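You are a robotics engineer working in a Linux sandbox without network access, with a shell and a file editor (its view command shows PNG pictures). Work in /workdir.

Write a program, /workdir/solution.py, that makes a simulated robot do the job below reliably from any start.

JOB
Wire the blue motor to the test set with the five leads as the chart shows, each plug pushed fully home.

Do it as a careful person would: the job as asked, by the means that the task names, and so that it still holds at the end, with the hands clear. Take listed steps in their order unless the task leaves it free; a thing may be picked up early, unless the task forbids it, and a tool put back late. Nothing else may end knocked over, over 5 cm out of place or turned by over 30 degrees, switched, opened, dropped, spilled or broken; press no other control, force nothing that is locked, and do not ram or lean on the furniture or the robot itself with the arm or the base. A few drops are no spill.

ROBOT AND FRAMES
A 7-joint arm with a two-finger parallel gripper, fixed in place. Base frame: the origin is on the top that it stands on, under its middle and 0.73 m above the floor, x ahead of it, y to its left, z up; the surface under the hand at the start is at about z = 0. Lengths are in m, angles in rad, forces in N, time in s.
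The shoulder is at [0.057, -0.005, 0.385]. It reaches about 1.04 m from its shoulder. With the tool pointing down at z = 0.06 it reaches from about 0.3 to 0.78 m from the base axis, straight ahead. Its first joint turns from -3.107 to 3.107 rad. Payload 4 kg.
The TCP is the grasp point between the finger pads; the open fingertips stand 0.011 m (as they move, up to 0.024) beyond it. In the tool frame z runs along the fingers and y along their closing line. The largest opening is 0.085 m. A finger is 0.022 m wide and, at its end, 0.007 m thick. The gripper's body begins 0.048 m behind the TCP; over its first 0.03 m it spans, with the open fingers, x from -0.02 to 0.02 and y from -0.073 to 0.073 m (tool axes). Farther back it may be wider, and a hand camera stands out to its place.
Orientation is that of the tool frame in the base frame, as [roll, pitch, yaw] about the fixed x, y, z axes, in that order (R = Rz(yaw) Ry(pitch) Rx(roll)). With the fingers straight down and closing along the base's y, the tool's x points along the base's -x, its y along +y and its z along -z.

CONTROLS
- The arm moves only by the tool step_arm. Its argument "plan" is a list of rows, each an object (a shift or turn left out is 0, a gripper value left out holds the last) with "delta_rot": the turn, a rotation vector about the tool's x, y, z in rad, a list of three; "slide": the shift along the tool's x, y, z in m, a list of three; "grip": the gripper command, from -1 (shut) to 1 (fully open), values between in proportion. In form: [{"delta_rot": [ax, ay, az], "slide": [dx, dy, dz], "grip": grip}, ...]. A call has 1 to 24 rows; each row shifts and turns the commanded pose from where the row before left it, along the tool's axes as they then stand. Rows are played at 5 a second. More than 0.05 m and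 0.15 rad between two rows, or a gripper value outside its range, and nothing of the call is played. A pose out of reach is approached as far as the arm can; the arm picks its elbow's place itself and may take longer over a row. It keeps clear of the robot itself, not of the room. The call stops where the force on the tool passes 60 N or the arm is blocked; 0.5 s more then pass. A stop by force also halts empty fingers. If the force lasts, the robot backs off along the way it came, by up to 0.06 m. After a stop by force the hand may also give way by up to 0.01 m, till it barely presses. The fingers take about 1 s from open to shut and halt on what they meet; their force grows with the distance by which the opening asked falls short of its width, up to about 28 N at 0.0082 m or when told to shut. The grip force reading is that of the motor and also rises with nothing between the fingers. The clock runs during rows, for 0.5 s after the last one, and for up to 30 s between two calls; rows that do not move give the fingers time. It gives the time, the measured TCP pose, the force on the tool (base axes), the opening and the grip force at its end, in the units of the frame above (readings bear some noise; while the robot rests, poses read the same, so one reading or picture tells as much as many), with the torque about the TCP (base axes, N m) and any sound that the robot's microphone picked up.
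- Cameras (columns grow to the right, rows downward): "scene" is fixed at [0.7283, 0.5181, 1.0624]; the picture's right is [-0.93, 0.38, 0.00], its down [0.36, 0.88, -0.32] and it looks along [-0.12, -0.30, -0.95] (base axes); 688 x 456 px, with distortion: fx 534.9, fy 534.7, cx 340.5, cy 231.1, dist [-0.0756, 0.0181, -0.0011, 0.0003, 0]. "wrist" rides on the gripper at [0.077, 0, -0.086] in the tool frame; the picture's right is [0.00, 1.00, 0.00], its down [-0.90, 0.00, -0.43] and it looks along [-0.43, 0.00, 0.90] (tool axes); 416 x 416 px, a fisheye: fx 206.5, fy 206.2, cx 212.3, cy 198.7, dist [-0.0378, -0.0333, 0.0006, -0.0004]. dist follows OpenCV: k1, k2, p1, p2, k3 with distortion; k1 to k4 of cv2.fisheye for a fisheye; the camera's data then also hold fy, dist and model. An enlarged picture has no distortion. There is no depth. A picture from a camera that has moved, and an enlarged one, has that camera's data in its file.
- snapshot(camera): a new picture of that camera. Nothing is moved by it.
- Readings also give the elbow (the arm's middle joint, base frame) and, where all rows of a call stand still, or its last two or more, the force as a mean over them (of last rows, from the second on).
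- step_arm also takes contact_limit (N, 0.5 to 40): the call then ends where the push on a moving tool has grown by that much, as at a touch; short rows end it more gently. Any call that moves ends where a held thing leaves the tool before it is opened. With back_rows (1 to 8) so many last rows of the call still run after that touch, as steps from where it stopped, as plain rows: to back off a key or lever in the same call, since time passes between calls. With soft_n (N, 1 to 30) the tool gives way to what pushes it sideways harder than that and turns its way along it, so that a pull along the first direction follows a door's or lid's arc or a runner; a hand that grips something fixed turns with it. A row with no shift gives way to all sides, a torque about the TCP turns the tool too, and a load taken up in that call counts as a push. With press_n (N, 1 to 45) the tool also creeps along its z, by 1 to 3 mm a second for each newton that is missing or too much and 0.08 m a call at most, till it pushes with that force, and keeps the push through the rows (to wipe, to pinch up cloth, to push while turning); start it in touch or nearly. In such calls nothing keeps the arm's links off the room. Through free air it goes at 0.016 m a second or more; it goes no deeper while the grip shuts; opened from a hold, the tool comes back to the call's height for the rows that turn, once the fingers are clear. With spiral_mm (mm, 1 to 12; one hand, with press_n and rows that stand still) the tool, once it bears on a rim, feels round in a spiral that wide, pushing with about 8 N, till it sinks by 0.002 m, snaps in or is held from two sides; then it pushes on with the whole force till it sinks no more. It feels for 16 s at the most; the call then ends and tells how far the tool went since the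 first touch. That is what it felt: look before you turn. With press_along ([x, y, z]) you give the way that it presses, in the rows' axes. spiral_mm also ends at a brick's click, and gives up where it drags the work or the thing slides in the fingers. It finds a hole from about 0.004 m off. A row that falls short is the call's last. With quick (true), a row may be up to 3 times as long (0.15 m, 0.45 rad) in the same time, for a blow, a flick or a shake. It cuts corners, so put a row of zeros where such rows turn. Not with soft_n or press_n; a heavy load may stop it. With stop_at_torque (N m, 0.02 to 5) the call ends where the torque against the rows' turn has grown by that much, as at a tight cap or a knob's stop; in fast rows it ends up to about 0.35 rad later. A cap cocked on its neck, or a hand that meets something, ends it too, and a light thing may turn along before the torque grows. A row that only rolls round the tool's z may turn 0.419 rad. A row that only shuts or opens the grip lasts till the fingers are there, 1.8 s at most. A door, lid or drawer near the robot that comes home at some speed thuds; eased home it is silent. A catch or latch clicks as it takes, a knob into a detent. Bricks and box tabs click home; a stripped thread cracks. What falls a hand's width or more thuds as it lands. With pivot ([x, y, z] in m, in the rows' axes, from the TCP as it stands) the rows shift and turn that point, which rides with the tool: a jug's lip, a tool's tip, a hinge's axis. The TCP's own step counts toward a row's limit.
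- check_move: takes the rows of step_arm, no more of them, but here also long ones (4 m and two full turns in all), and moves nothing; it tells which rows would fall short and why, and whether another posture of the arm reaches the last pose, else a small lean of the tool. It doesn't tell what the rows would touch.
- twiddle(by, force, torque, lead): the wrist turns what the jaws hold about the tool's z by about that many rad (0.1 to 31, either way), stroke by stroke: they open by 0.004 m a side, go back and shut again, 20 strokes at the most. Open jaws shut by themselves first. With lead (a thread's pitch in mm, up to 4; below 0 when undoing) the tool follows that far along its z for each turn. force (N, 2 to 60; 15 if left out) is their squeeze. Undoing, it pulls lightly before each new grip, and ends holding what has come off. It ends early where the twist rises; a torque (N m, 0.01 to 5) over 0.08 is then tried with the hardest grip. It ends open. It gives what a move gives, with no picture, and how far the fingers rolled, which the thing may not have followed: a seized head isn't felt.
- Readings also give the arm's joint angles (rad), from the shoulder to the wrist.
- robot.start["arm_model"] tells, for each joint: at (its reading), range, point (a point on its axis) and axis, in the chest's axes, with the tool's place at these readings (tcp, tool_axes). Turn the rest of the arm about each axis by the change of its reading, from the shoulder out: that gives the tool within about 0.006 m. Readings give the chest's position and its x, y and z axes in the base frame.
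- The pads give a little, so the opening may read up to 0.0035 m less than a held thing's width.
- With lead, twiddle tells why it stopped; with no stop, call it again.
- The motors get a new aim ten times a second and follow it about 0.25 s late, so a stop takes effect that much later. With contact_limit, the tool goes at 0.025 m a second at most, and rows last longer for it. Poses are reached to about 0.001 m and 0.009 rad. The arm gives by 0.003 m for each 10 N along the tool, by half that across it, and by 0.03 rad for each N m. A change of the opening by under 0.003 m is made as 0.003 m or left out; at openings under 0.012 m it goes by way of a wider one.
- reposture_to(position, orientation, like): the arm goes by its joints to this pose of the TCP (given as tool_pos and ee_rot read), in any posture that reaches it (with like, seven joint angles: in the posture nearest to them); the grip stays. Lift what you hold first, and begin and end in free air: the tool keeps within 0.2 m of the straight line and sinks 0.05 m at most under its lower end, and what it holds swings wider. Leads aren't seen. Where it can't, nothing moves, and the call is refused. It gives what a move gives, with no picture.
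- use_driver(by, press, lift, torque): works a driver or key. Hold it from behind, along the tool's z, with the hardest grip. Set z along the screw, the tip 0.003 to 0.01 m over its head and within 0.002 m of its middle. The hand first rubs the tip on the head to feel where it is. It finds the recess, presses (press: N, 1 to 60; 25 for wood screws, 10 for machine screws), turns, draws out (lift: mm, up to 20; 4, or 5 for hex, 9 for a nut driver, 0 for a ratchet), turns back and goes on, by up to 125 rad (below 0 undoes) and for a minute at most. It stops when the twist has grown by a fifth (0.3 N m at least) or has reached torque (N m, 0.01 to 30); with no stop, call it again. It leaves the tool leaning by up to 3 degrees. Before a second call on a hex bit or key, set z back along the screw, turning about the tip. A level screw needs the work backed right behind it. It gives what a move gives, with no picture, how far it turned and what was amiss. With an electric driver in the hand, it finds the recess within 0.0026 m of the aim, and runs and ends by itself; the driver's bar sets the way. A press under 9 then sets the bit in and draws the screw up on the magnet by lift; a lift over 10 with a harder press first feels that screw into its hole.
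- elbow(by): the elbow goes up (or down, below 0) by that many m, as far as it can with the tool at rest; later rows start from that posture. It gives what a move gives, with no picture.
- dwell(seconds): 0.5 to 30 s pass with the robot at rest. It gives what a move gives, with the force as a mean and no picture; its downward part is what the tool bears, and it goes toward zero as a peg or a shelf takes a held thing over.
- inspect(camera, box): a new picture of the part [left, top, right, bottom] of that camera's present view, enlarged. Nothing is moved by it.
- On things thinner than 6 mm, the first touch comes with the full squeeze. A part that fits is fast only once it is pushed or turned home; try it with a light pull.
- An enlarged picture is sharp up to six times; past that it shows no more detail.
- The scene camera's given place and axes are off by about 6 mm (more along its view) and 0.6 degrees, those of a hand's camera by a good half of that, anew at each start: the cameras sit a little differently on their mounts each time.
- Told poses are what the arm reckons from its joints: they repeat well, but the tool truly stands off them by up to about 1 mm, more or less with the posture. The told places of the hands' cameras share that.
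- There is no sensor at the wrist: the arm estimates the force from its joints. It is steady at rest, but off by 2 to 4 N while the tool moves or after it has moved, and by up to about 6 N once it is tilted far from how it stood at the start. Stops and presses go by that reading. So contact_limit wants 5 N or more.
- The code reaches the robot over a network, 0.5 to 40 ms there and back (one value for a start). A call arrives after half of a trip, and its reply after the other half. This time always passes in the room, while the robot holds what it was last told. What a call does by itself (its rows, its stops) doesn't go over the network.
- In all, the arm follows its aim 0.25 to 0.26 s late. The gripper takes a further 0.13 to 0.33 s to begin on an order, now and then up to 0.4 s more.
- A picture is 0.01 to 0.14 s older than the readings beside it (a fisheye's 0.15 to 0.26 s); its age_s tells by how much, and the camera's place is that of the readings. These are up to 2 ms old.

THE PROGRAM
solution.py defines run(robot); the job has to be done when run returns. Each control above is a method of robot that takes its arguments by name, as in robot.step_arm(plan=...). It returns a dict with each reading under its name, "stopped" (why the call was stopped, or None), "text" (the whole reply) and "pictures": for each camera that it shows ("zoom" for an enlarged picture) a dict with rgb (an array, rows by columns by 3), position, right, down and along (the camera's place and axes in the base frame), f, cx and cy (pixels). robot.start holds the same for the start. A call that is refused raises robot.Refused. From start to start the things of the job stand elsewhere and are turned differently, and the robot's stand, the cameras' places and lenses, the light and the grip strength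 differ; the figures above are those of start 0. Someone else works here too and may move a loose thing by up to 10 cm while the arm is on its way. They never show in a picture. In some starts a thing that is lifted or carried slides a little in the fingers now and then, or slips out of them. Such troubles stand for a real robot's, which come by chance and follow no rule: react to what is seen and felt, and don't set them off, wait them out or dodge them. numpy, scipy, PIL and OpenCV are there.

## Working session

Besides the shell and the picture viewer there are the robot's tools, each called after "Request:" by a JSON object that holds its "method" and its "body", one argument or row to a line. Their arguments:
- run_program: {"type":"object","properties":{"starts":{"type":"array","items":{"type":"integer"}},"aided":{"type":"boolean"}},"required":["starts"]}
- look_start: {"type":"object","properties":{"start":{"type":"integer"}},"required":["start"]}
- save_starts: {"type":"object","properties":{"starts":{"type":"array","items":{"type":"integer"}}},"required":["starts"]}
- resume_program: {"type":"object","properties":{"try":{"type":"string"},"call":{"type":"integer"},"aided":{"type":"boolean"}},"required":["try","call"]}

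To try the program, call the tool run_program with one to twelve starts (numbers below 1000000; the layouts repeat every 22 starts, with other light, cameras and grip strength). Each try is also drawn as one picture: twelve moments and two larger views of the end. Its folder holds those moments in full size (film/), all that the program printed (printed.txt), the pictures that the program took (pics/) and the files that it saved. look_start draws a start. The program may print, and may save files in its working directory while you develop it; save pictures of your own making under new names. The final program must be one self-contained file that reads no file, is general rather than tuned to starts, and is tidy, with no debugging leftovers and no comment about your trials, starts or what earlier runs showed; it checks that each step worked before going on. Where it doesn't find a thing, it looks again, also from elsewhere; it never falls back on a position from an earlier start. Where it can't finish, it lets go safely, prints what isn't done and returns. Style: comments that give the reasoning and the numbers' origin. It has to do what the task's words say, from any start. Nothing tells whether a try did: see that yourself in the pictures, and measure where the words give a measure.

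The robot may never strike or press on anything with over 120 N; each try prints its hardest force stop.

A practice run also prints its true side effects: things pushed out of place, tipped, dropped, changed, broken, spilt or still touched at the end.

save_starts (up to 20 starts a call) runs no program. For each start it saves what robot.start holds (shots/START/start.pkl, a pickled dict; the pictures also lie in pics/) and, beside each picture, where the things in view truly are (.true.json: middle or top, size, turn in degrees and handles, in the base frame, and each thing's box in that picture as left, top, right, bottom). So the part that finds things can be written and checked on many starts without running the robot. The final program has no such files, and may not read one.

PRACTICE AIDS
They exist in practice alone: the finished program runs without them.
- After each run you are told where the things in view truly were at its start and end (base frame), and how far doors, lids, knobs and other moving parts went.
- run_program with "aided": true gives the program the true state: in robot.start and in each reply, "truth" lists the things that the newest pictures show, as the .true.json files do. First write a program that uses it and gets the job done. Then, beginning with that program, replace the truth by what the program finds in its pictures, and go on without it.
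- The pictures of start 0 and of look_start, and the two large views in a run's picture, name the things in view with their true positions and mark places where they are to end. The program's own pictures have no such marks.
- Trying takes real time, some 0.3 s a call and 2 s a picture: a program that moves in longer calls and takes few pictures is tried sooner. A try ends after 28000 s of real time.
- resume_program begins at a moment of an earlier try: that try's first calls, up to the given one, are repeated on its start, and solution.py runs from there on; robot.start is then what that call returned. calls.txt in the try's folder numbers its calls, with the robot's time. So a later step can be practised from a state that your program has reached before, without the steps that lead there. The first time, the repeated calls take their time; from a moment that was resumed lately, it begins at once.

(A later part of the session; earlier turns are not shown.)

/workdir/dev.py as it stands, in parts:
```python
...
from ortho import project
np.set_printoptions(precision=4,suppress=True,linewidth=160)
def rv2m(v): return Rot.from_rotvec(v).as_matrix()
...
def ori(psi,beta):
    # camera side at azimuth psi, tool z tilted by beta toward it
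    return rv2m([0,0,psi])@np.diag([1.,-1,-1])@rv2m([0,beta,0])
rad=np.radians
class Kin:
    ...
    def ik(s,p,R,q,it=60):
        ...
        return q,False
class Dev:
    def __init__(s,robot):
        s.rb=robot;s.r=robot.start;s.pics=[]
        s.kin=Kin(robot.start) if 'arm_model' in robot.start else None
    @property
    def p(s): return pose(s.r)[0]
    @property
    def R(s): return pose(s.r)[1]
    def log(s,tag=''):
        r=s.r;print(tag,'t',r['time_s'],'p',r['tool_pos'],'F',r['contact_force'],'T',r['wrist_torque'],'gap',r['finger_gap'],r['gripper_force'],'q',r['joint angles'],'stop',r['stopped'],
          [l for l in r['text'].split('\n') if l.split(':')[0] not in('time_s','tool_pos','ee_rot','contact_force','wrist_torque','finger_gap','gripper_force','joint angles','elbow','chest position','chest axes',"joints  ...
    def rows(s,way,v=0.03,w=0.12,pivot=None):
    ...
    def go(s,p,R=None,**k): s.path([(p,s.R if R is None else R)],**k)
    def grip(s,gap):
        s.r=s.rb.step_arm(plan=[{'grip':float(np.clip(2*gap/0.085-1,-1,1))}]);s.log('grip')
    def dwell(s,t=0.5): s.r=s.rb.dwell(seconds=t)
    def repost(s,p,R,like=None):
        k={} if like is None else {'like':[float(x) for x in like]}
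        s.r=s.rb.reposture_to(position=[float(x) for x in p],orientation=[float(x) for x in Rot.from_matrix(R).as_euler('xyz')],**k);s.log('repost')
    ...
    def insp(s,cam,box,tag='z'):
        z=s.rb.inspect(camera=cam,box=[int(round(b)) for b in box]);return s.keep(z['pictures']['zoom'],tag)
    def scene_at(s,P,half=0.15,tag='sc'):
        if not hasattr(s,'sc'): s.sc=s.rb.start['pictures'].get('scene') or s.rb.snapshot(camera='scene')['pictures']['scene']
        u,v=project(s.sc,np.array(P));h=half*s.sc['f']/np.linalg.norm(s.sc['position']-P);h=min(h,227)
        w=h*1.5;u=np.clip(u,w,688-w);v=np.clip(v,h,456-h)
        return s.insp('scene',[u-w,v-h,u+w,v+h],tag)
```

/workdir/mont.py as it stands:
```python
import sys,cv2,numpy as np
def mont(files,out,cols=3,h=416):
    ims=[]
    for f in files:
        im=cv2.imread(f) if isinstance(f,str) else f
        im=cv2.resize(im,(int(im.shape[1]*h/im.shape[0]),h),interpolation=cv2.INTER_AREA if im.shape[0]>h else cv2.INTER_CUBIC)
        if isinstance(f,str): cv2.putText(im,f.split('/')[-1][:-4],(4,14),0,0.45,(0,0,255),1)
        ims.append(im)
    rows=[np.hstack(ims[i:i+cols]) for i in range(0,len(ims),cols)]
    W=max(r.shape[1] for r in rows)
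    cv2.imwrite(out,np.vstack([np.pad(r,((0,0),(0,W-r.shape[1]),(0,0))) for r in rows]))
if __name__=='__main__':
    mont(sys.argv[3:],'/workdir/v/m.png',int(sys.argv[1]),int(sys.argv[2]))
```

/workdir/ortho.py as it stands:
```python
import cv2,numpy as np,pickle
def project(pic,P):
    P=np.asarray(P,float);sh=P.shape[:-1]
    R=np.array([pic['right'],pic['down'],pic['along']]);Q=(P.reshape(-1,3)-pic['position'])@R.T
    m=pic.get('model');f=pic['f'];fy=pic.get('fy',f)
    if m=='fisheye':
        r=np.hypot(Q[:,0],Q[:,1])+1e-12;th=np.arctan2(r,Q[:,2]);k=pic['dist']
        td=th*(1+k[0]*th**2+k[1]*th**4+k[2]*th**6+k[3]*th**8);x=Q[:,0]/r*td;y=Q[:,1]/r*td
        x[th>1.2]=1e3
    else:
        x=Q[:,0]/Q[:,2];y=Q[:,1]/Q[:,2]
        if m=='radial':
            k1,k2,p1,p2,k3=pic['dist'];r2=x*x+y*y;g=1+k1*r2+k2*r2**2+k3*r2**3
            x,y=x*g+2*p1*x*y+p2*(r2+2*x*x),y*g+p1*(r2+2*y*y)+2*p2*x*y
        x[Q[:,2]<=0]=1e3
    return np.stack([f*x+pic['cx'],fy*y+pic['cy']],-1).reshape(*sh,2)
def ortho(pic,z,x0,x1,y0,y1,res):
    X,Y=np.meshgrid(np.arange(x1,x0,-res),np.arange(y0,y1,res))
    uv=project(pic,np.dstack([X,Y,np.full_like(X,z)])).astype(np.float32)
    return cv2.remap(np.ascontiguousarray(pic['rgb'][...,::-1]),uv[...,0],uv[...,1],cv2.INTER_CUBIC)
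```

```bash
cd /workdir; P=runs/005_start0; python3 mont.py 4 380 $P/p01* $P/p02* $P/p03* $P/p04* $P/p05* $P/p07* $P/p06* $P/p08*; cat $P/calls.txt | tail -5
```

```text
13 26.4 s step_arm
14 27.5 s dwell
15 27.5 s inspect
16 27.6 s inspect
17 27.6 s inspect
```

View /workdir/v/m.png

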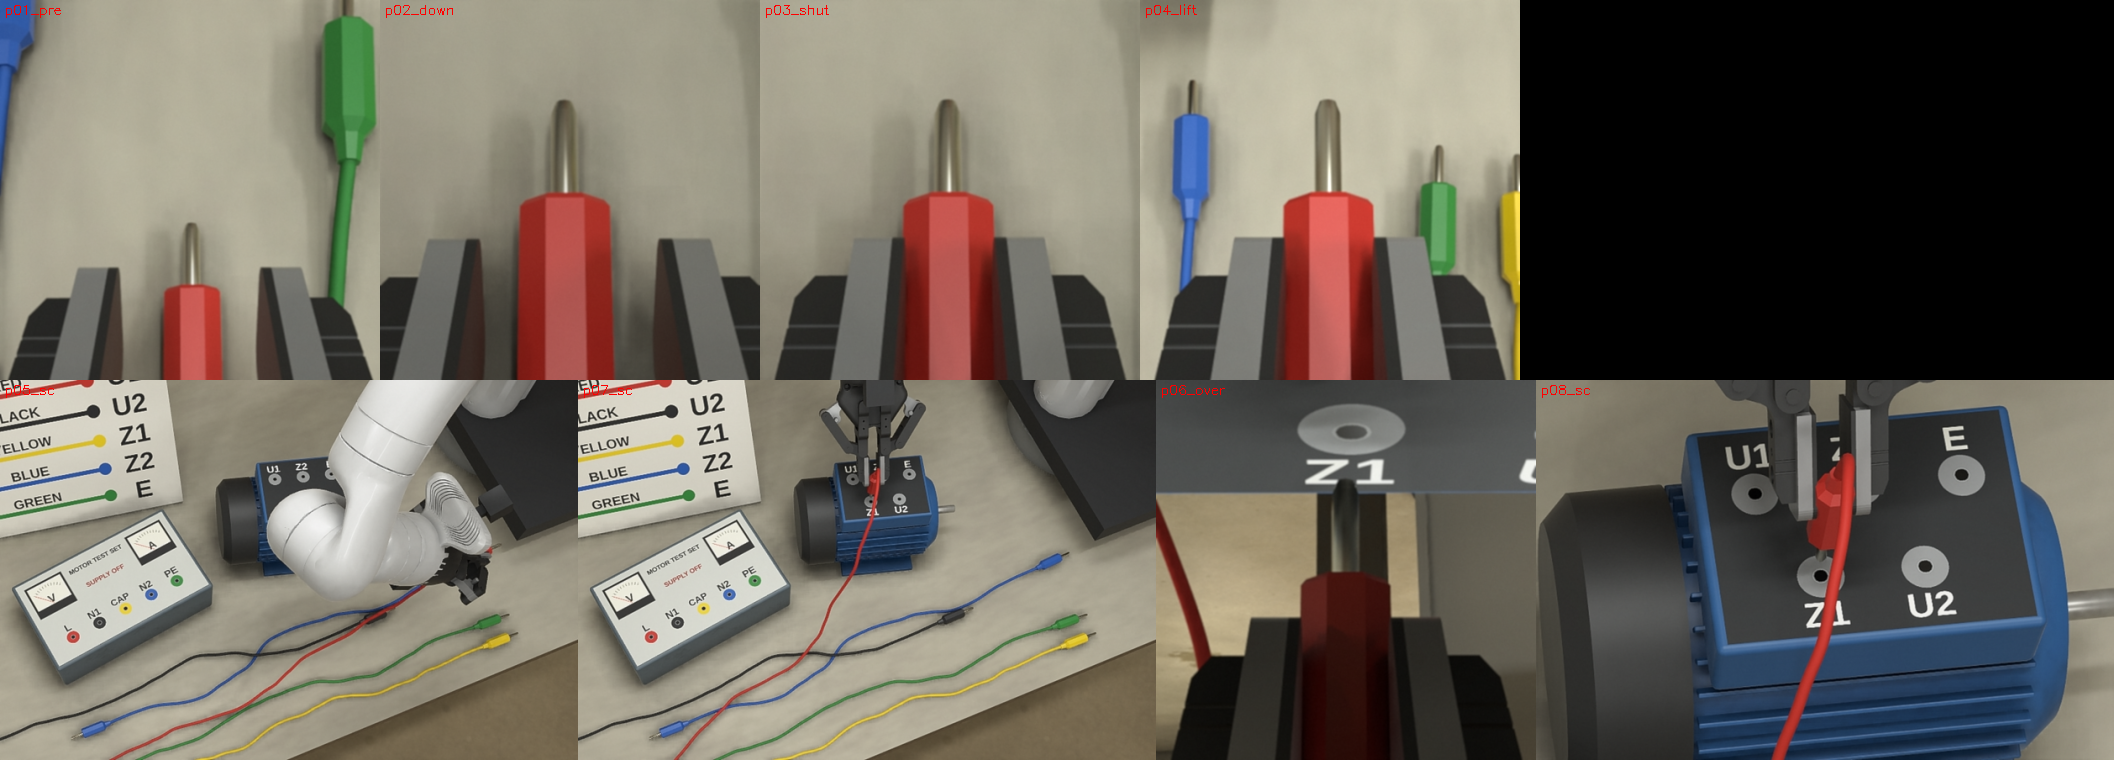

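```bash
cd /workdir; cat > exp.py <<'EOF'
from dev import *
def run(robot):
    d=Dev(robot)
    d.dwell()
    p=d.p;R=d.R
    d.go(p-[0,0,0.007],R)
    d.insp('wrist',[172,160,252,240],'a')
    for i in range(12):
        d.r=robot.step_arm(plan=[{'slide':list(d.R.T@np.array([0,0,-0.002]))}]);d.log(i)
        if i in (1,4,8,11): d.insp('wrist',[172,160,252,240],f'd{i}')
        if d.r['contact_force'][2]>25: break
    d.grip(0.024)
    d.insp('wrist',[172,160,252,240],'open')
    d.go(d.p-d.R[:,2]*0.03)
    d.insp('wrist',[162,150,262,250],'back')
    d.go(d.p-d.R[:,2]*0.05);d.dwell(1)
    d.insp('wrist',[142,130,282,270],'back');d.scene_at([0.45,0.15,0.1],0.25)
EOF
```

```text
(no output)
```

Request:
{"method": "resume_program", "body": {
  "try": "runs/005_start0",
  "call": 14,
  "aided": true
}}

```text
start 0: the program ran to its end; ended at 44 s after 28 calls; force stops 0; side effects: none; picture: runs/006_start0/film.png
truly, at the start (base frame, m): red test lead middle [0.563, 0.268, 0.002]; red plug middle [0.873, 0.281, 0.006], turned 30.0 degrees; red plug middle [0.254, 0.255, 0.006], turned 52.0 degrees; black test lead middle [0.631, 0.202, 0.003]; black plug middle [0.939, 0.188, 0.006], turned 84.0 degrees; black plug middle [0.326, 0.225, 0.006], turned -75.0 degrees; yellow test lead middle [0.492, 0.32, 0.002]; yellow plug middle [0.801, 0.315, 0.006], turned 62.0 degrees; yellow plug middle [0.182, 0.325, 0.006], turned 51.0 degrees; blue test lead middle [0.461, 0.215, 0.002]; blue plug middle [0.765, 0.227, 0.006], turned 109.0 degrees; blue plug middle [0.155, 0.202, 0.006], turned 93.0 degrees; green test lead middle [0.488, 0.289, 0.002]; green plug middle [0.796, 0.298, 0.006], turned 91.0 degrees; green plug middle [0.179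, 0.295, 0.006], turned 80.0 degrees; blue motor middle [0.384, 0.061, 0.069], turned 164.0 degrees
truly, at the end (base frame, m): red test lead middle [0.549, 0.186, 0.074]; red plug middle [0.8, 0.282, 0.007], turned -67.0 degrees; red plug middle [0.408, 0.074, 0.149], turned -106.0 degrees; black test lead middle [0.631, 0.202, 0.003]; black plug middle [0.939, 0.188, 0.006], turned 84.0 degrees; black plug middle [0.326, 0.225, 0.006], turned -75.0 degrees; yellow test lead middle [0.492, 0.32, 0.002]; yellow plug middle [0.801, 0.315, 0.006], turned 62.0 degrees; yellow plug middle [0.182, 0.325, 0.006], turned 51.0 degrees; blue test lead middle [0.461, 0.215, 0.002]; blue plug middle [0.765, 0.227, 0.006], turned 85.0 degrees; blue plug middle [0.155, 0.202, 0.006], turned 93.0 degrees; green test lead middle [0.488, 0.289, 0.002]; green plug middle [0.796, 0.298, 0.006], turned -76.0 degrees; green plug middle [0.179, 0.295, 0.006], turned 80.0 degrees; blue motor middle [0.384, 0.061, 0.069], turned 164.0 degrees
.698, 2.26, 2.466, -0.429, 2.328] stop None []
0 t 30.1 p [0.4029, 0.0559, 0.1876] F [0.1, 0.0, -1.9] T [-0.08, 0.11, -0.08] gap 0.0129 27.7 q [-0.963, 0.777, -0.698, 2.262, 2.466, -0.422, 2.332] stop None []
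1 t 30.8 p [0.4024, 0.0564, 0.186] F [-0.6, 0.7, -1.2] T [0.16, 0.05, -0.08] gap 0.0129 27.6 q [-0.965, 0.784, -0.7, 2.262, 2.466, -0.417, 2.337] stop None []
2 t 31.6 p [0.4024, 0.0562, 0.1859] F [-1.0, 2.1, 3.9] T [0.23, 0.05, -0.06] gap 0.0129 28.1 q [-0.967, 0.789, -0.698, 2.26, 2.468, -0.422, 2.34] stop None []
3 t 32.4 p [0.4025, 0.0561, 0.1826] F [0.8, 2.1, 1.7] T [0.27, 0.19, 0.2] gap 0.0129 27.8 q [-0.965, 0.799, -0.698, 2.26, 2.468, -0.412, 2.344] stop None []
4 t 33.1 p [0.4025, 0.0563, 0.1813] F [-0.3, 0.9, 4.0] T [0.28, 0.24, 0.03] gap 0.0129 28.2 q [-0.967, 0.805, -0.698, 2.26, 2.468, -0.408, 2.347] stop None []
5 t 33.9 p [0.4025, 0.0563, 0.178] F [-2.1, -0.5, 2.8] T [0.03, 0.2, 0.11] gap 0.0129 27.6 q [-0.962, 0.812, -0.696, 2.262, 2.466, -0.396, 2.349] stop None []
6 t 34.6 p [0.4024, 0.0564, 0.1768] F [-1.7, -0.4, 4.4] T [0.15, 0.35, 0.16] gap 0.0129 27.6 q [-0.965, 0.819, -0.698, 2.262, 2.466, -0.393, 2.356] stop None []
7 t 35.4 p [0.4024, 0.0564, 0.1765] F [-1.6, -1.8, 9.7] T [0.15, 0.34, 0.17] gap 0.0129 27.9 q [-0.963, 0.82, -0.696, 2.262, 2.466, -0.393, 2.356] stop None []
8 t 36.1 p [0.4024, 0.0563, 0.1756] F [-1.1, -2.2, 11.1] T [0.47, 0.29, 0.22] gap 0.0129 27.3 q [-0.967, 0.824, -0.698, 2.262, 2.466, -0.387, 2.361] stop None []
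9 t 37.0 p [0.4025, 0.0563, 0.1751] F [-1.6, -2.9, 14.9] T [0.53, 0.14, 0.23] gap 0.0129 27.9 q [-0.969, 0.829, -0.7, 2.262, 2.466, -0.386, 2.365] stop None []
10 t 37.7 p [0.4025, 0.0565, 0.1743] F [-1.4, -2.8, 17.5] T [0.59, 0.15, 0.24] gap 0.0129 27.8 q [-0.97, 0.833, -0.7, 2.264, 2.466, -0.384, 2.368] stop None []
11 t 38.4 p [0.4025, 0.0572, 0.1699] F [-2.3, 0.2, 12.5] T [0.28, -0.05, 0.03] gap 0.0129 27.8 q [-0.969, 0.848, -0.702, 2.264, 2.466, -0.368, 2.374] stop None ['heard: snap']
grip t 40.5 p [0.4026, 0.0572, 0.1699] F [0.6, 0.2, -1.0] T [0.01, 0.01, 0.02] gap 0.0239 0.0 q [-0.969, 0.848, -0.702, 2.264, 2.464, -0.368, 2.374] stop None ['mean force: [0.22, 0.24, -1.15]']
go t 41.5 p [0.397, 0.0361, 0.1879] F [-0.8, -0.2, -2.8] T [0.26, 0.06, -0.26] gap 0.0239 0.2 q [-1.0, 0.764, -0.661, 2.246, 2.503, -0.482, 2.349] stop None []
go t 42.5 p [0.3888, 0.0037, 0.2254] F [-0.9, -0.9, -2.5] T [0.17, -0.13, -0.29] gap 0.0239 0.0 q [-1.073, 0.639, -0.621, 2.196, 2.566, -0.684, 2.309] stop None []
```

```bash
cd /workdir; P=runs/006_start0; python3 mont.py 5 330 $P/p0*
```

```text
(no output)
```

View /workdir/v/m.png

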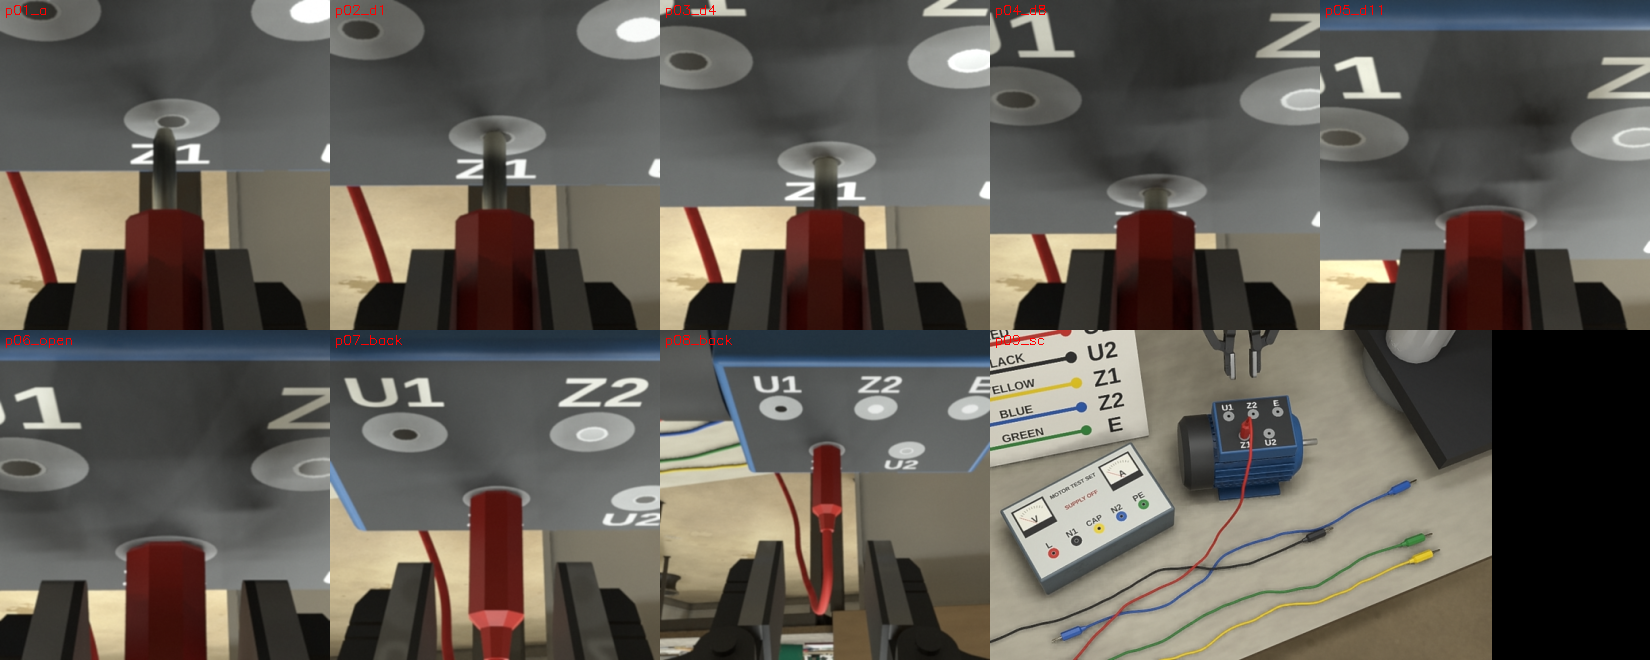

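```bash
cd /workdir; cat >> dev.py <<'EOF'
def truth_plugs(truth,col):
    L=[t for t in truth if t['name']==col+' test lead'][0];out=[]
    ends=np.array(L['corners'])
    for t in truth:
        if t['name']==col+' plug':
            c=np.array(t['centre']);e=ends[np.argmin(np.linalg.norm(ends-c,axis=1))];a=c-e;a[2]=0
            out.append((c,a/np.linalg.norm(a)))
    return sorted(out,key=lambda x:np.hypot(*x[0][:2]))
EOF
cat > exp.py <<'EOF'
from dev import *
def run(robot):
    d=Dev(robot)
    th=rad(42)
    G=np.array([-0.011,0,0.024])+0.005*np.array([np.cos(th),0,-np.sin(th)])
    near,far=truth_plugs(robot.start['truth'],'black')
    c,a=far;c[2]=0.006
    m=(near[0]*0.65+far[0]*0.35)
    d.scene_at(m,0.2)
    g=c-0.0095*a
    R=ori(np.arctan2(a[1],a[0]),np.pi/2-th)
    R=ori(np.arctan2(a[1],a[0]),rad(30))
    p=g-R@G
    q,ok=d.kin.ik(p+[0,0,0.2],R,[0.3,1.0,0,1.,0,1.0,0]);print(q,ok)
    d.repost(p+[0,0,0.2],R,q)
    d.go(p+[0,0,0.04],R,grip=2*0.024/0.085-1)
    d.go(p,R,v=0.01)
    d.insp('wrist',[172,170,252,250],'down')
    d.grip(0)
    d.go(p+[-0.02,0,0.03],R)
    for i in range(8):
        d.go(d.p+[-0.01,0.02,0.0],R,contact_limit=10)
        if d.r['stopped']: break
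    d.scene_at(m,0.2)
    for i in range(6):
        d.go(d.p+[0,0.0,0.04],R,contact_limit=10)
        if d.r['stopped']: break
    d.scene_at(m,0.2)
EOF
```

```text
(no output)
```

Request:
{"method": "run_program", "body": {
  "starts": [15,13],
  "aided": true
}}

```text
start 15: the program ran to its end; ended at 36 s after 23 calls; force stops 0; side effects: none; picture: runs/007_start15/film.png
truly, at the start (base frame, m): red test lead middle [0.605, 0.305, 0.002]; red plug middle [0.914, 0.29, 0.006], turned 55.0 degrees; red plug middle [0.295, 0.32, 0.006], turned 44.0 degrees; black test lead middle [0.512, 0.173, 0.002]; black plug middle [0.813, 0.231, 0.006], turned 92.0 degrees; black plug middle [0.212, 0.106, 0.006], turned 102.0 degrees; yellow test lead middle [0.498, 0.389, 0.002]; yellow plug middle [0.808, 0.39, 0.006], turned 63.0 degrees; yellow plug middle [0.189, 0.388, 0.006], turned 58.0 degrees; blue test lead middle [0.448, 0.287, 0.002]; blue plug middle [0.755, 0.262, 0.006], turned -30.0 degrees; blue plug middle [0.139, 0.288, 0.006], turned 78.0 degrees; green test lead middle [0.489, 0.344, 0.002]; green plug middle [0.798, 0.344, 0.006], turned 77.0 degrees; green plug middle [0.179, 0.343, 0.006], turned 78.0 degrees; blue motor middle [0.384, 0.135, 0.069], turned -178.0 degrees
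truly, at the end (base frame, m): red test lead middle [0.589, 0.353, 0.002]; red plug middle [0.864, 0.32, 0.006], turned -122.0 degrees; red plug middle [0.295, 0.32, 0.006], turned -97.0 degrees; black test lead middle [0.512, 0.173, 0.002]; black plug middle [0.813, 0.231, 0.006], turned 92.0 degrees; black plug middle [0.212, 0.106, 0.006], turned 102.0 degrees; yellow test lead middle [0.497, 0.4, 0.002]; yellow plug middle [0.802, 0.392, 0.006], turned -106.0 degrees; yellow plug middle [0.189, 0.388, 0.006], turned 27.0 degrees; blue test lead middle [0.425, 0.285, 0.002]; blue plug middle [0.688, 0.373, 0.006], turned 144.0 degrees; blue plug middle [0.121, 0.287, 0.006], turned 82.0 degrees; green test lead middle [0.484, 0.368, 0.002]; green plug middle [0.781, 0.385, 0.007], turned -113.0 degrees; green plug middle [0.179, 0.343, 0.006], turned 81.0 degrees; motor test set middle [0.671, 0.116, 0.035], turned -177.0 degrees
] gap 0.0 30.8 q [0.393, 1.196, 0.147, 1.136, -0.009, 0.297, -0.208] stop None ['mean force: [-22.5, -12.38, 38.7]']
go t 12.4 p [0.7815, 0.2431, 0.0425] F [2.4, 3.9, 4.6] T [-0.46, 0.35, 0.1] gap 0.0 29.7 q [0.367, 1.197, 0.056, 1.173, -0.002, 0.265, -0.154] stop None []
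go t 13.8 p [0.7658, 0.2612, 0.0272] F [0.8, 0.7, 0.7] T [-0.22, -0.16, -0.01] gap 0.0 30.8 q [0.475, 1.213, 0.157, 1.218, -0.04, 0.206, -0.255] stop None []
go t 15.2 p [0.7559, 0.2809, 0.0268] F [-0.5, -0.9, 0.1] T [0.1, -0.18, 0.07] gap 0.0 30.5 q [0.529, 1.215, 0.188, 1.225, -0.051, 0.204, -0.286] stop None []
go t 16.6 p [0.7456, 0.3011, 0.0269] F [-1.8, -2.2, -0.1] T [0.12, -0.33, 0.15] gap 0.0 30.5 q [0.572, 1.215, 0.208, 1.22, -0.065, 0.222, -0.316] stop None []
go t 18.0 p [0.7356, 0.3209, 0.0273] F [0.3, -1.2, 1.3] T [-0.02, -0.11, 0.14] gap 0.0 30.4 q [0.63, 1.218, 0.243, 1.229, -0.077, 0.216, -0.354] stop None []
go t 19.4 p [0.7248, 0.3405, 0.0271] F [0.2, -0.9, -1.2] T [0.06, -0.09, 0.04] gap 0.0 30.7 q [0.675, 1.223, 0.264, 1.208, -0.089, 0.255, -0.384] stop None []
go t 20.8 p [0.7154, 0.3607, 0.0277] F [1.6, -0.9, -0.3] T [0.06, 0.07, 0.13] gap 0.0 27.6 q [0.724, 1.227, 0.291, 1.211, -0.101, 0.246, -0.421] stop None []
go t 22.2 p [0.7047, 0.3804, 0.0275] F [-1.2, -0.3, 0.3] T [-0.04, -0.26, 0.0] gap 0.0 30.7 q [0.773, 1.234, 0.318, 1.199, -0.113, 0.264, -0.457] stop None []
go t 23.6 p [0.6955, 0.4007, 0.0278] F [-0.5, -1.8, -0.7] T [0.08, -0.14, 0.09] gap 0.0 30.0 q [0.812, 1.246, 0.337, 1.162, -0.122, 0.311, -0.487] stop None []
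go t 25.8 p [0.6951, 0.4011, 0.0677] F [-1.1, 0.9, -0.6] T [-0.14, -0.27, -0.06] gap 0.0 30.4 q [0.82, 1.169, 0.342, 1.201, -0.113, 0.337, -0.478] stop None []
go t 27.9 p [0.6944, 0.4003, 0.1069] F [-1.5, -1.6, 0.6] T [0.02, -0.12, 0.06] gap 0.0 30.8 q [0.822, 1.1, 0.344, 1.215, -0.105, 0.391, -0.466] stop None []
go t 30.0 p [0.6953, 0.4003, 0.1476] F [0.5, -1.2, -0.5] T [-0.05, -0.01, -0.08] gap 0.0 30.3 q [0.817, 1.037, 0.344, 1.196, -0.094, 0.478, -0.452] stop None []
go t 32.1 p [0.695, 0.4005, 0.1878] F [-1.5, -0.4, -0.4] T [-0.01, -0.26, -0.04] gap 0.0 30.6 q [0.829, 0.979, 0.36, 1.183, -0.084, 0.545, -0.457] stop None []
go t 34.2 p [0.6949, 0.4004, 0.2279] F [-0.3, -1.2, -0.1] T [-0.07, -0.07, -0.14] gap 0.0 30.7 q [0.827, 0.925, 0.363, 1.155, -0.075, 0.623, -0.449] stop None []
go t 36.3 p [0.6951, 0.4002, 0.2672] F [0.1, -0.9, 0.1] T [-0.02, 0.01, -0.09] gap 0.0 30.5 q [0.819, 0.873, 0.356, 1.126, -0.07, 0.691, -0.428] stop None []

start 13: the program ran to its end; ended at 26 s after 17 calls; force stops 0; side effects: te black lead a is still touched; picture: runs/007_start13/film.png
truly, at the start (base frame, m): red test lead middle [0.47, 0.303, 0.003]; red plug middle [0.779, 0.307, 0.006], turned -80.0 degrees; red plug middle [0.16, 0.306, 0.006], turned 84.0 degrees; black test lead middle [0.55, 0.184, 0.002]; black plug middle [0.852, 0.115, 0.006], turned -104.0 degrees; black plug middle [0.248, 0.25, 0.011], turned -62.0 degrees; yellow test lead middle [0.593, 0.362, 0.002]; yellow plug middle [0.902, 0.351, 0.006], turned 61.0 degrees; yellow plug middle [0.283, 0.372, 0.006], turned 49.0 degrees; blue test lead middle [0.428, 0.27, 0.003]; blue plug middle [0.733, 0.26, 0.006], turned 102.0 degrees; blue plug middle [0.127, 0.27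, 0.006], turned 94.0 degrees; green test lead middle [0.435, 0.295, 0.002]; green plug middle [0.738, 0.341, 0.006], turned 64.0 degrees; green plug middle [0.137, 0.221, 0.006], turned 69.0 degrees; blue motor middle [0.326, 0.154, 0.069], turned -179.0 degrees
truly, at the end (base frame, m): red test lead middle [0.47, 0.303, 0.003]; red plug middle [0.779, 0.307, 0.006], turned -80.0 degrees; red plug middle [0.16, 0.306, 0.006], turned 84.0 degrees; black test lead middle [0.542, 0.196, 0.008]; black plug middle [0.771, 0.212, 0.077], turned -31.0 degrees; black plug middle [0.248, 0.25, 0.011], turned -65.0 degrees; yellow test lead middle [0.593, 0.362, 0.002]; yellow plug middle [0.902, 0.351, 0.006], turned 61.0 degrees; yellow plug middle [0.283, 0.372, 0.006], turned 49.0 degrees; blue test lead middle [0.428, 0.27, 0.003]; blue plug middle [0.733, 0.26, 0.006], turned 105.0 degrees; blue plug middle [0.127, 0.27, 0.006], turned 94.0 degrees; green test lead middle [0.435, 0.295, 0.002]; green plug middle [0.738, 0.341, 0.006], turned 69.0 degrees; green plug middle [0.137, 0.221, 0.006], turned 64.0 degrees; motor test set middle [0.612, 0.141, 0.038], turned -180.0 degrees
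, 1.7, -1.6] T [-0.3, 0.02, 0.06] gap 0.024 0.1 q [0.37, 1.243, 0.318, 0.988, -0.038, 0.48, -0.548] stop None []
go t 11.6 p [0.8386, 0.1176, 0.0272] F [-0.1, 1.5, -1.2] T [-0.27, 0.01, 0.14] gap 0.024 0.1 q [0.367, 1.312, 0.316, 0.972, -0.047, 0.422, -0.562] stop None []
grip t 13.0 p [0.8385, 0.1184, 0.0277] F [-0.1, 1.0, -0.4] T [-0.21, 0.19, 0.09] gap 0.0131 30.8 q [0.368, 1.311, 0.318, 0.974, -0.047, 0.422, -0.564] stop None ['mean force: [0.04, 1.13, -0.67]']
go t 13.9 p [0.8193, 0.1189, 0.0579] F [1.9, 1.0, 0.6] T [-0.13, 0.25, 0.0] gap 0.0131 30.7 q [0.391, 1.218, 0.319, 1.1, -0.042, 0.389, -0.559] stop None []
go t 15.3 p [0.8094, 0.1383, 0.0578] F [0.3, 0.0, 0.1] T [0.06, -0.1, 0.33] gap 0.0131 30.7 q [0.438, 1.213, 0.34, 1.122, -0.047, 0.386, -0.592] stop None []
go t 16.7 p [0.7986, 0.1587, 0.0577] F [1.2, 1.7, -0.6] T [-0.2, 0.08, -0.01] gap 0.0131 30.7 q [0.478, 1.208, 0.353, 1.14, -0.054, 0.391, -0.62] stop None []
go t 18.1 p [0.7892, 0.1784, 0.0578] F [1.3, 0.2, -0.2] T [-0.12, 0.19, 0.22] gap 0.0128 31.0 q [0.531, 1.206, 0.38, 1.157, -0.059, 0.387, -0.661] stop None []
go t 19.5 p [0.7789, 0.198, 0.0573] F [0.5, 0.4, -2.5] T [-0.29, -0.13, 0.19] gap 0.0128 30.3 q [0.578, 1.206, 0.401, 1.169, -0.065, 0.391, -0.695] stop None []
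go t 20.9 p [0.7683, 0.2157, 0.0557] F [1.1, -2.3, -2.3] T [-0.05, 0.09, 0.24] gap 0.0128 30.5 q [0.623, 1.21, 0.422, 1.178, -0.068, 0.4, -0.728] stop None []
go t 22.5 p [0.7648, 0.2276, 0.0584] F [0.7, -0.4, -1.0] T [-0.22, -0.03, 0.29] gap 0.0131 30.9 q [0.644, 1.208, 0.428, 1.173, -0.07, 0.412, -0.738] stop stopped in row 1: the force on the tool changed by as much as was asked; the commanded pose now lies on the row's line, as far along as the tool got ["stopped in row 1: the force on the tool changed by as much as was asked; the commanded pose now lies on the row's line, as far along as the tool got"]
go t 24.6 p [0.7615, 0.2209, 0.0893] F [-0.9, -5.6, -8.2] T [-0.52, -0.1, 0.18] gap 0.0131 30.4 q [0.642, 1.148, 0.433, 1.192, -0.063, 0.463, -0.724] stop None []
go t 26.1 p [0.7584, 0.2163, 0.096] F [-0.5, -1.1, -3.8] T [-0.35, -0.02, 0.14] gap 0.0131 31.2 q [0.641, 1.129, 0.433, 1.213, -0.061, 0.463, -0.719] stop stopped in row 2: the force on the tool changed by as much as was asked; the commanded pose now lies on the row's line, as far along as the tool got ["stopped in row 2: the force on the tool changed by as much as was asked; the commanded pose now lies on the row's line, as far along as the tool got"]
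```

```bash
cd /workdir; head -6 runs/007_start15/printed.txt | cut -c1-330; python3 mont.py 3 400 runs/007_start15/p01* runs/007_start15/p02* runs/007_start15/p03* runs/007_start13/p01* runs/007_start13/p02* runs/007_start13/p04*
```

```text
[ 0.3673  0.9346  0.0872  1.0946  0.0147  0.5962 -0.1672] True
repost t 7.0 p [0.8001, 0.2284, 0.2272] F [-2.0, -2.0, -0.9] T [0.15, -0.27, 0.26] gap 0.0853 0.2 q [0.37, 0.937, 0.094, 1.091, 0.0, 0.599, -0.155] stop None []
go t 8.9 p [0.7996, 0.2281, 0.0687] F [-1.0, -0.1, 0.7] T [-0.18, 0.01, 0.02] gap 0.024 0.2 q [0.379, 1.171, 0.106, 1.141, -0.003, 0.311, -0.18] stop None []
go t 10.4 p [0.8005, 0.2292, 0.0573] F [-23.6, -5.6, 37.2] T [-1.62, 0.16, -0.66] gap 0.0248 3.8 q [0.428, 1.199, 0.171, 1.131, -0.014, 0.3, -0.234] stop None []
grip t 11.7 p [0.8037, 0.2162, 0.058] F [-20.4, -17.4, 40.8] T [-1.13, 0.66, -0.4] gap 0.0 30.8 q [0.393, 1.196, 0.147, 1.136, -0.009, 0.297, -0.208] stop None ['mean force: [-22.5, -12.38, 38.7]']
go t 12.4 p [0.7815, 0.2431, 0.0425] F [2.4, 3.9, 4.6] T [-0.46, 0.35, 0.1] gap 0.0 29.7 q [0.367, 1.197, 0.056, 1.173, -0.002, 0.265, -0.154] stop None []
```

View /workdir/v/m.png

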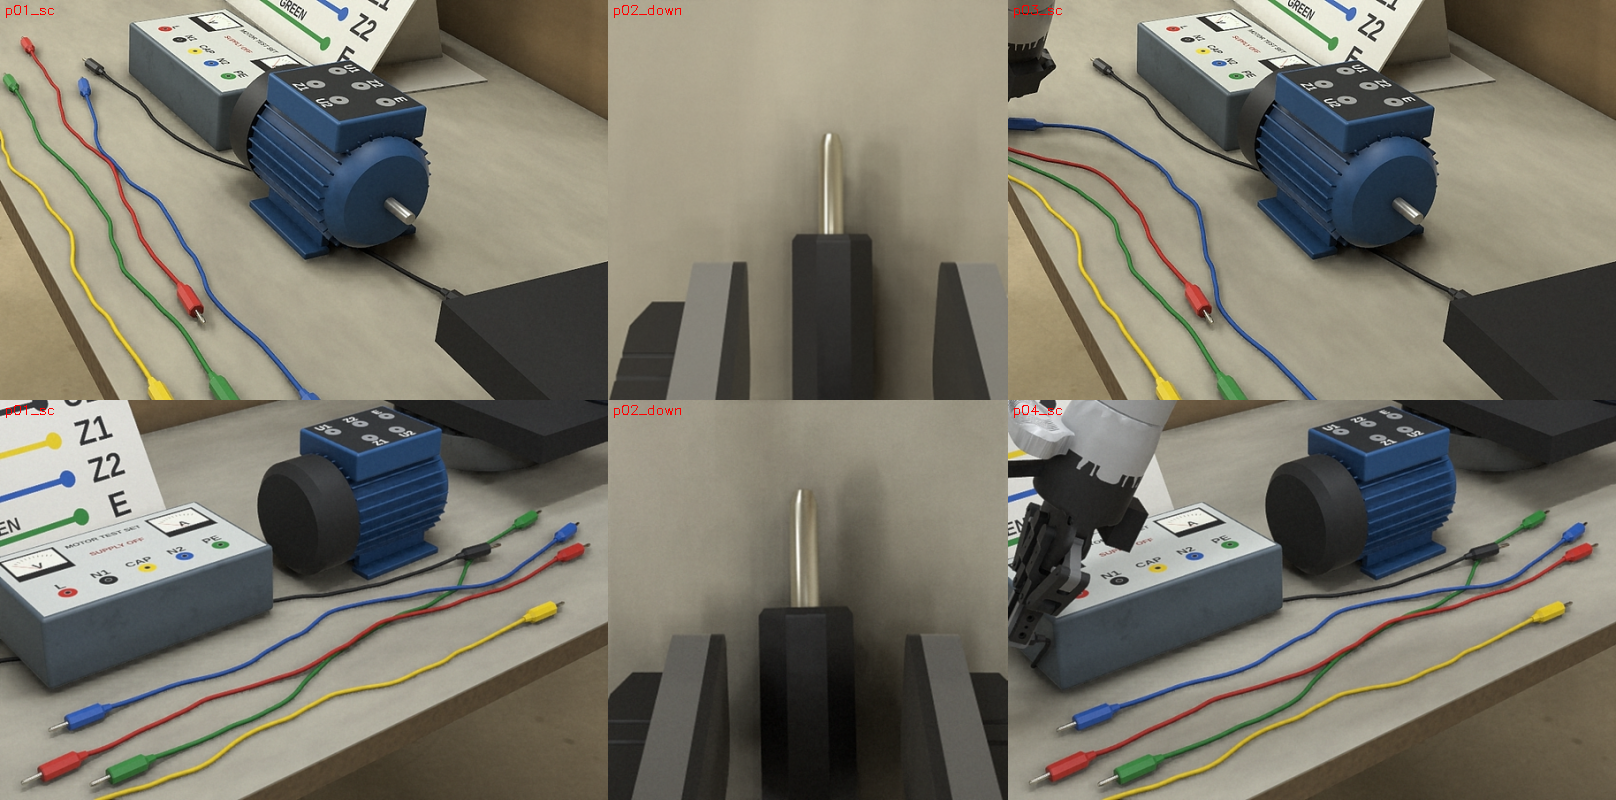

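```bash
cd /workdir; cat > exp.py <<'EOF'
from dev import *
def run(robot):
    d=Dev(robot)
    near,far=truth_plugs(robot.start['truth'],'black')
    M=[t for t in robot.start['truth'] if t['name']=='blue motor'][0]
    mc=np.array(M['centre']);yaw=rad(M['yaw']-180)
    c,a=far;c[2]=0.006
    d.scene_at(mc,0.14)
    g=c+0.003*a
    R=rv2m(-a*rad(12))@ori(np.arctan2(a[1],a[0]),rad(16))
    G=np.array([0,0,0.0215])
    p=g-R@G+[0,0,0.002]
    q,ok=d.kin.ik(p+[0,0,0.1],R,[0.3,1.0,0,1.,0,1.0,0]);print(q,ok)
    d.repost(p+[-0.06,0,0.2],R,q)
    d.go(p+[0,0,0.06],R,grip=2*0.024/0.085-1)
    d.go(p,R,v=0.01,contact_limit=10)
    d.grip(0)
    d.go(p+[0,0.02,0.03],R)
    d.go(d.p+[-0.1,0.12,0.03],R,contact_limit=10)
    for i in range(12):
        d.go(d.p+[-0.005,0.025,0.015],R,contact_limit=20)
        if d.r['stopped']: break
    d.scene_at(mc,0.14)
EOF
```

```text
(no output)
```

Request:
{"method": "run_program", "body": {
  "starts": [15],
  "aided": true
}}

```text
start 15: the program ran to its end; ended at 39 s after 20 calls; force stops 0; side effects: te black lead a is still touched; picture: runs/008_start15/film.png
truly, at the start (base frame, m): red test lead middle [0.605, 0.305, 0.002]; red plug middle [0.914, 0.29, 0.006], turned 55.0 degrees; red plug middle [0.295, 0.32, 0.006], turned 44.0 degrees; black test lead middle [0.512, 0.173, 0.002]; black plug middle [0.813, 0.231, 0.006], turned 92.0 degrees; black plug middle [0.212, 0.106, 0.006], turned 102.0 degrees; yellow test lead middle [0.498, 0.389, 0.002]; yellow plug middle [0.808, 0.39, 0.006], turned 63.0 degrees; yellow plug middle [0.189, 0.388, 0.006], turned 58.0 degrees; blue test lead middle [0.448, 0.287, 0.002]; blue plug middle [0.755, 0.262, 0.006], turned -30.0 degrees; blue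 plug middle [0.139, 0.288, 0.006], turned 78.0 degrees; green test lead middle [0.489, 0.344, 0.002]; green plug middle [0.798, 0.344, 0.006], turned 77.0 degrees; green plug middle [0.179, 0.343, 0.006], turned 78.0 degrees; blue motor middle [0.384, 0.135, 0.069], turned -178.0 degrees
truly, at the end (base frame, m): red test lead middle [0.605, 0.305, 0.002]; red plug middle [0.914, 0.29, 0.006], turned 55.0 degrees; red plug middle [0.295, 0.32, 0.006], turned 44.0 degrees; black test lead middle [0.487, 0.27, 0.045]; black plug middle [0.683, 0.474, 0.132], turned -27.0 degrees; black plug middle [0.251, 0.11, 0.006], turned 96.0 degrees; yellow test lead middle [0.498, 0.389, 0.002]; yellow plug middle [0.808, 0.39, 0.006], turned 63.0 degrees; yellow plug middle [0.189, 0.388, 0.006], turned 58.0 degrees; blue test lead middle [0.448, 0.287, 0.002]; blue plug middle [0.755, 0.262, 0.006], turned -30.0 degrees; blue plug middle [0.139, 0.288, 0.006], turned 78.0 degrees; green test lead middle [0.489, 0.344, 0.002]; green plug middle [0.798, 0.344, 0.006], turned 77.0 degrees; green plug middle [0.179, 0.343, 0.006], turned 78.0 degrees; motor test set middle [0.671, 0.116, 0.035], turned -177.0 degrees
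 the arm can: row 1 (row 1: joint 4 at its end (1 is at the shoulder); short by 0.027 m and 0.0 rad)']
go t 30.1 p [0.6902, 0.4586, 0.1395] F [0.1, -1.7, 0.2] T [0.02, -0.15, -0.06] gap 0.0135 37.9 q [0.754, 1.497, 0.017, 0.024, 0.307, 1.487, -0.552] stop None ['out of reach, approached as far as the arm can: row 1 (row 1: joint 4 at its end (1 is at the shoulder); short by 0.021 m and 0.0 rad)']
go t 31.4 p [0.6887, 0.4616, 0.1426] F [-0.5, -1.4, 0.1] T [-0.1, -0.2, -0.09] gap 0.0135 37.7 q [0.757, 1.496, 0.019, 0.019, 0.305, 1.492, -0.553] stop None ['out of reach, approached as far as the arm can: row 1 (row 1: joint 4 at its end (1 is at the shoulder); short by 0.025 m and 0.017 rad)']
go t 32.6 p [0.6868, 0.465, 0.1445] F [-1.6, -1.4, -0.6] T [-0.06, -0.36, 0.01] gap 0.0135 38.6 q [0.763, 1.494, 0.021, 0.019, 0.304, 1.492, -0.557] stop None ['out of reach, approached as far as the arm can: row 1 (row 1: joint 4 at its end (1 is at the shoulder); short by 0.025 m and 0.017 rad)']
go t 34.0 p [0.6853, 0.4682, 0.1469] F [0.2, -0.3, -0.7] T [-0.22, -0.12, -0.13] gap 0.0135 38.3 q [0.768, 1.491, 0.031, 0.021, 0.295, 1.492, -0.56] stop None ['out of reach, approached as far as the arm can: row 1 (row 1: joint 4 at its end (1 is at the shoulder); short by 0.025 m and 0.017 rad)']
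go t 35.2 p [0.6833, 0.4705, 0.1486] F [-0.8, -2.0, -0.8] T [-0.01, -0.29, 0.0] gap 0.0135 37.7 q [0.773, 1.489, 0.033, 0.019, 0.295, 1.496, -0.564] stop None ['out of reach, approached as far as the arm can: row 1 (row 1: joint 4 at its end (1 is at the shoulder); short by 0.027 m and 0.017 rad)']
go t 36.5 p [0.6817, 0.4729, 0.1505] F [-0.2, -0.9, 0.1] T [-0.15, -0.09, -0.08] gap 0.0135 37.8 q [0.777, 1.485, 0.033, 0.019, 0.293, 1.496, -0.565] stop None ['out of reach, approached as far as the arm can: row 1 (row 1: joint 4 at its end (1 is at the shoulder); short by 0.027 m and 0.017 rad)']
go t 37.8 p [0.6806, 0.4744, 0.1522] F [-1.1, -2.1, -0.1] T [0.11, -0.25, -0.04] gap 0.0135 37.6 q [0.778, 1.484, 0.033, 0.019, 0.293, 1.499, -0.569] stop None ['out of reach, approached as far as the arm can: row 1 (row 1: joint 4 at its end (1 is at the shoulder); short by 0.027 m and 0.017 rad)']
go t 39.1 p [0.6786, 0.4772, 0.1544] F [-0.1, -1.7, -1.3] T [0.05, -0.25, 0.04] gap 0.0135 38.4 q [0.784, 1.48, 0.035, 0.019, 0.293, 1.499, -0.572] stop None ['out of reach, approached as far as the arm can: row 1 (row 1: joint 4 at its end (1 is at the shoulder); short by 0.027 m and 0.017 rad)']
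```

```bash
cd /workdir; python3 - <<'EOF'
s=open('dev.py').read()
s=s.replace("np.set_printoptions","_print=print\ndef print(*a):\n    _print(*a,file=open('log.txt','a'))\nnp.set_printoptions",1) if False else s
s=s.replace("class Dev:","def out(*a):\n    with open('log.txt','a') as f: print(*a,file=f)\nclass Dev:").replace("r=s.r;print(tag,","r=s.r;out(tag,").replace("'T',r['wrist_torque'],","").replace("'stop',r['stopped'],","").replace("[l for l in r['text']","[l[:70] for l in r['text']")
open('dev.py','w').write(s)
EOF
cat > exp.py <<'EOF'
from dev import *
def run(robot):
    d=Dev(robot)
    mc=np.array([0.384,0.135,0.069])
    R=ori(rad(20),rad(60))
    d.go([0.68,0.45,0.15],R)
    for i in range(14):
        d.go(d.p+[0.008,0.008,0.02],R,contact_limit=25)
        if i in (5,8): d.scene_at(mc,0.12)
        if d.r['stopped']: break
    d.scene_at(mc,0.12)
EOF
tail -12 runs/008_start15/calls.txt | head -3
```

```text
9 25.6 s step_arm
10 27.4 s step_arm
11 28.6 s step_arm
```

Request:
{"method": "resume_program", "body": {
  "try": "runs/008_start15",
  "call": 12,
  "aided": true
}}

```text
start 15: the program ran to its end; ended at 44 s after 11 calls; force stops 0; side effects: te black lead a is still touched; picture: runs/009_start15/film.png
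truly, at the start (base frame, m): red test lead middle [0.605, 0.305, 0.002]; red plug middle [0.914, 0.29, 0.006], turned 55.0 degrees; red plug middle [0.295, 0.32, 0.006], turned 44.0 degrees; black test lead middle [0.512, 0.173, 0.002]; black plug middle [0.813, 0.231, 0.006], turned 92.0 degrees; black plug middle [0.212, 0.106, 0.006], turned 102.0 degrees; yellow test lead middle [0.498, 0.389, 0.002]; yellow plug middle [0.808, 0.39, 0.006], turned 63.0 degrees; yellow plug middle [0.189, 0.388, 0.006], turned 58.0 degrees; blue test lead middle [0.448, 0.287, 0.002]; blue plug middle [0.755, 0.262, 0.006], turned -30.0 degrees; blue plug middle [0.139, 0.288, 0.006], turned 78.0 degrees; green test lead middle [0.489, 0.344, 0.002]; green plug middle [0.798, 0.344, 0.006], turned 77.0 degrees; green plug middle [0.179, 0.343, 0.006], turned 78.0 degrees; blue motor middle [0.384, 0.135, 0.069], turned -178.0 degrees
truly, at the end (base frame, m): red test lead middle [0.605, 0.305, 0.002]; red plug middle [0.914, 0.29, 0.006], turned 55.0 degrees; red plug middle [0.295, 0.32, 0.006], turned 44.0 degrees; black test lead middle [0.531, 0.292, 0.089]; black plug middle [0.739, 0.487, 0.223], turned 22.0 degrees; black plug middle [0.294, 0.117, 0.008], turned 23.0 degrees; yellow test lead middle [0.498, 0.389, 0.002]; yellow plug middle [0.808, 0.39, 0.006], turned 63.0 degrees; yellow plug middle [0.189, 0.388, 0.006], turned 58.0 degrees; blue test lead middle [0.448, 0.287, 0.002]; blue plug middle [0.755, 0.262, 0.006], turned -30.0 degrees; blue plug middle [0.139, 0.288, 0.006], turned 78.0 degrees; green test lead middle [0.489, 0.344, 0.002]; green plug middle [0.798, 0.344, 0.006], turned 77.0 degrees; green plug middle [0.179, 0.343, 0.006], turned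 78.0 degrees; motor test set middle [0.671, 0.116, 0.035], turned -177.0 degrees
```

```bash
cd /workdir; cut -c1-220 runs/009_start15/log.txt; python3 mont.py 2 450 runs/009_start15/p0*
```

```text
go t 32.8 p [0.6803, 0.4498, 0.1523] F [-1.2, -0.5, -0.1] gap 0.0135 38.4 q [1.283, 1.279, 0.909, 1.616, 0.162, -0.41, -1.138] []
go t 35.0 p [0.6879, 0.458, 0.1698] F [-2.4, -0.5, -1.7] gap 0.0135 37.6 q [1.26, 1.234, 0.885, 1.58, 0.199, -0.358, -1.126] []
go t 36.4 p [0.6958, 0.4655, 0.1894] F [-1.7, -0.8, -1.6] gap 0.0135 37.5 q [1.239, 1.19, 0.862, 1.543, 0.234, -0.307, -1.114] []
go t 37.8 p [0.7037, 0.4727, 0.21] F [-0.4, 0.5, -0.9] gap 0.0135 37.6 q [1.215, 1.147, 0.833, 1.501, 0.271, -0.25, -1.1] []
go t 39.3 p [0.7124, 0.4775, 0.2281] F [-1.3, -6.3, 0.3] gap 0.0135 38.2 q [1.199, 1.121, 0.819, 1.468, 0.286, -0.213, -1.089] []
go t 40.7 p [0.7161, 0.4833, 0.2402] F [-10.7, -7.8, -7.7] gap 0.0132 38.2 q [1.157, 1.073, 0.749, 1.419, 0.34, -0.129, -1.065] []
go t 42.1 p [0.7205, 0.4873, 0.2554] F [-16.7, -14.1, -10.6] gap 0.0132 37.9 q [1.14, 1.047, 0.719, 1.384, 0.354, -0.077, -1.051] []
go t 44.1 p [0.7257, 0.4838, 0.2405] F [-9.3, -7.0, -3.6] gap 0.0132 38.0 q [1.117, 1.066, 0.7, 1.367, 0.356, -0.07, -1.025] ['stops so far: 1', 'stopped in row 1: the arm was blocked; the commanded pose is now the m']
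```

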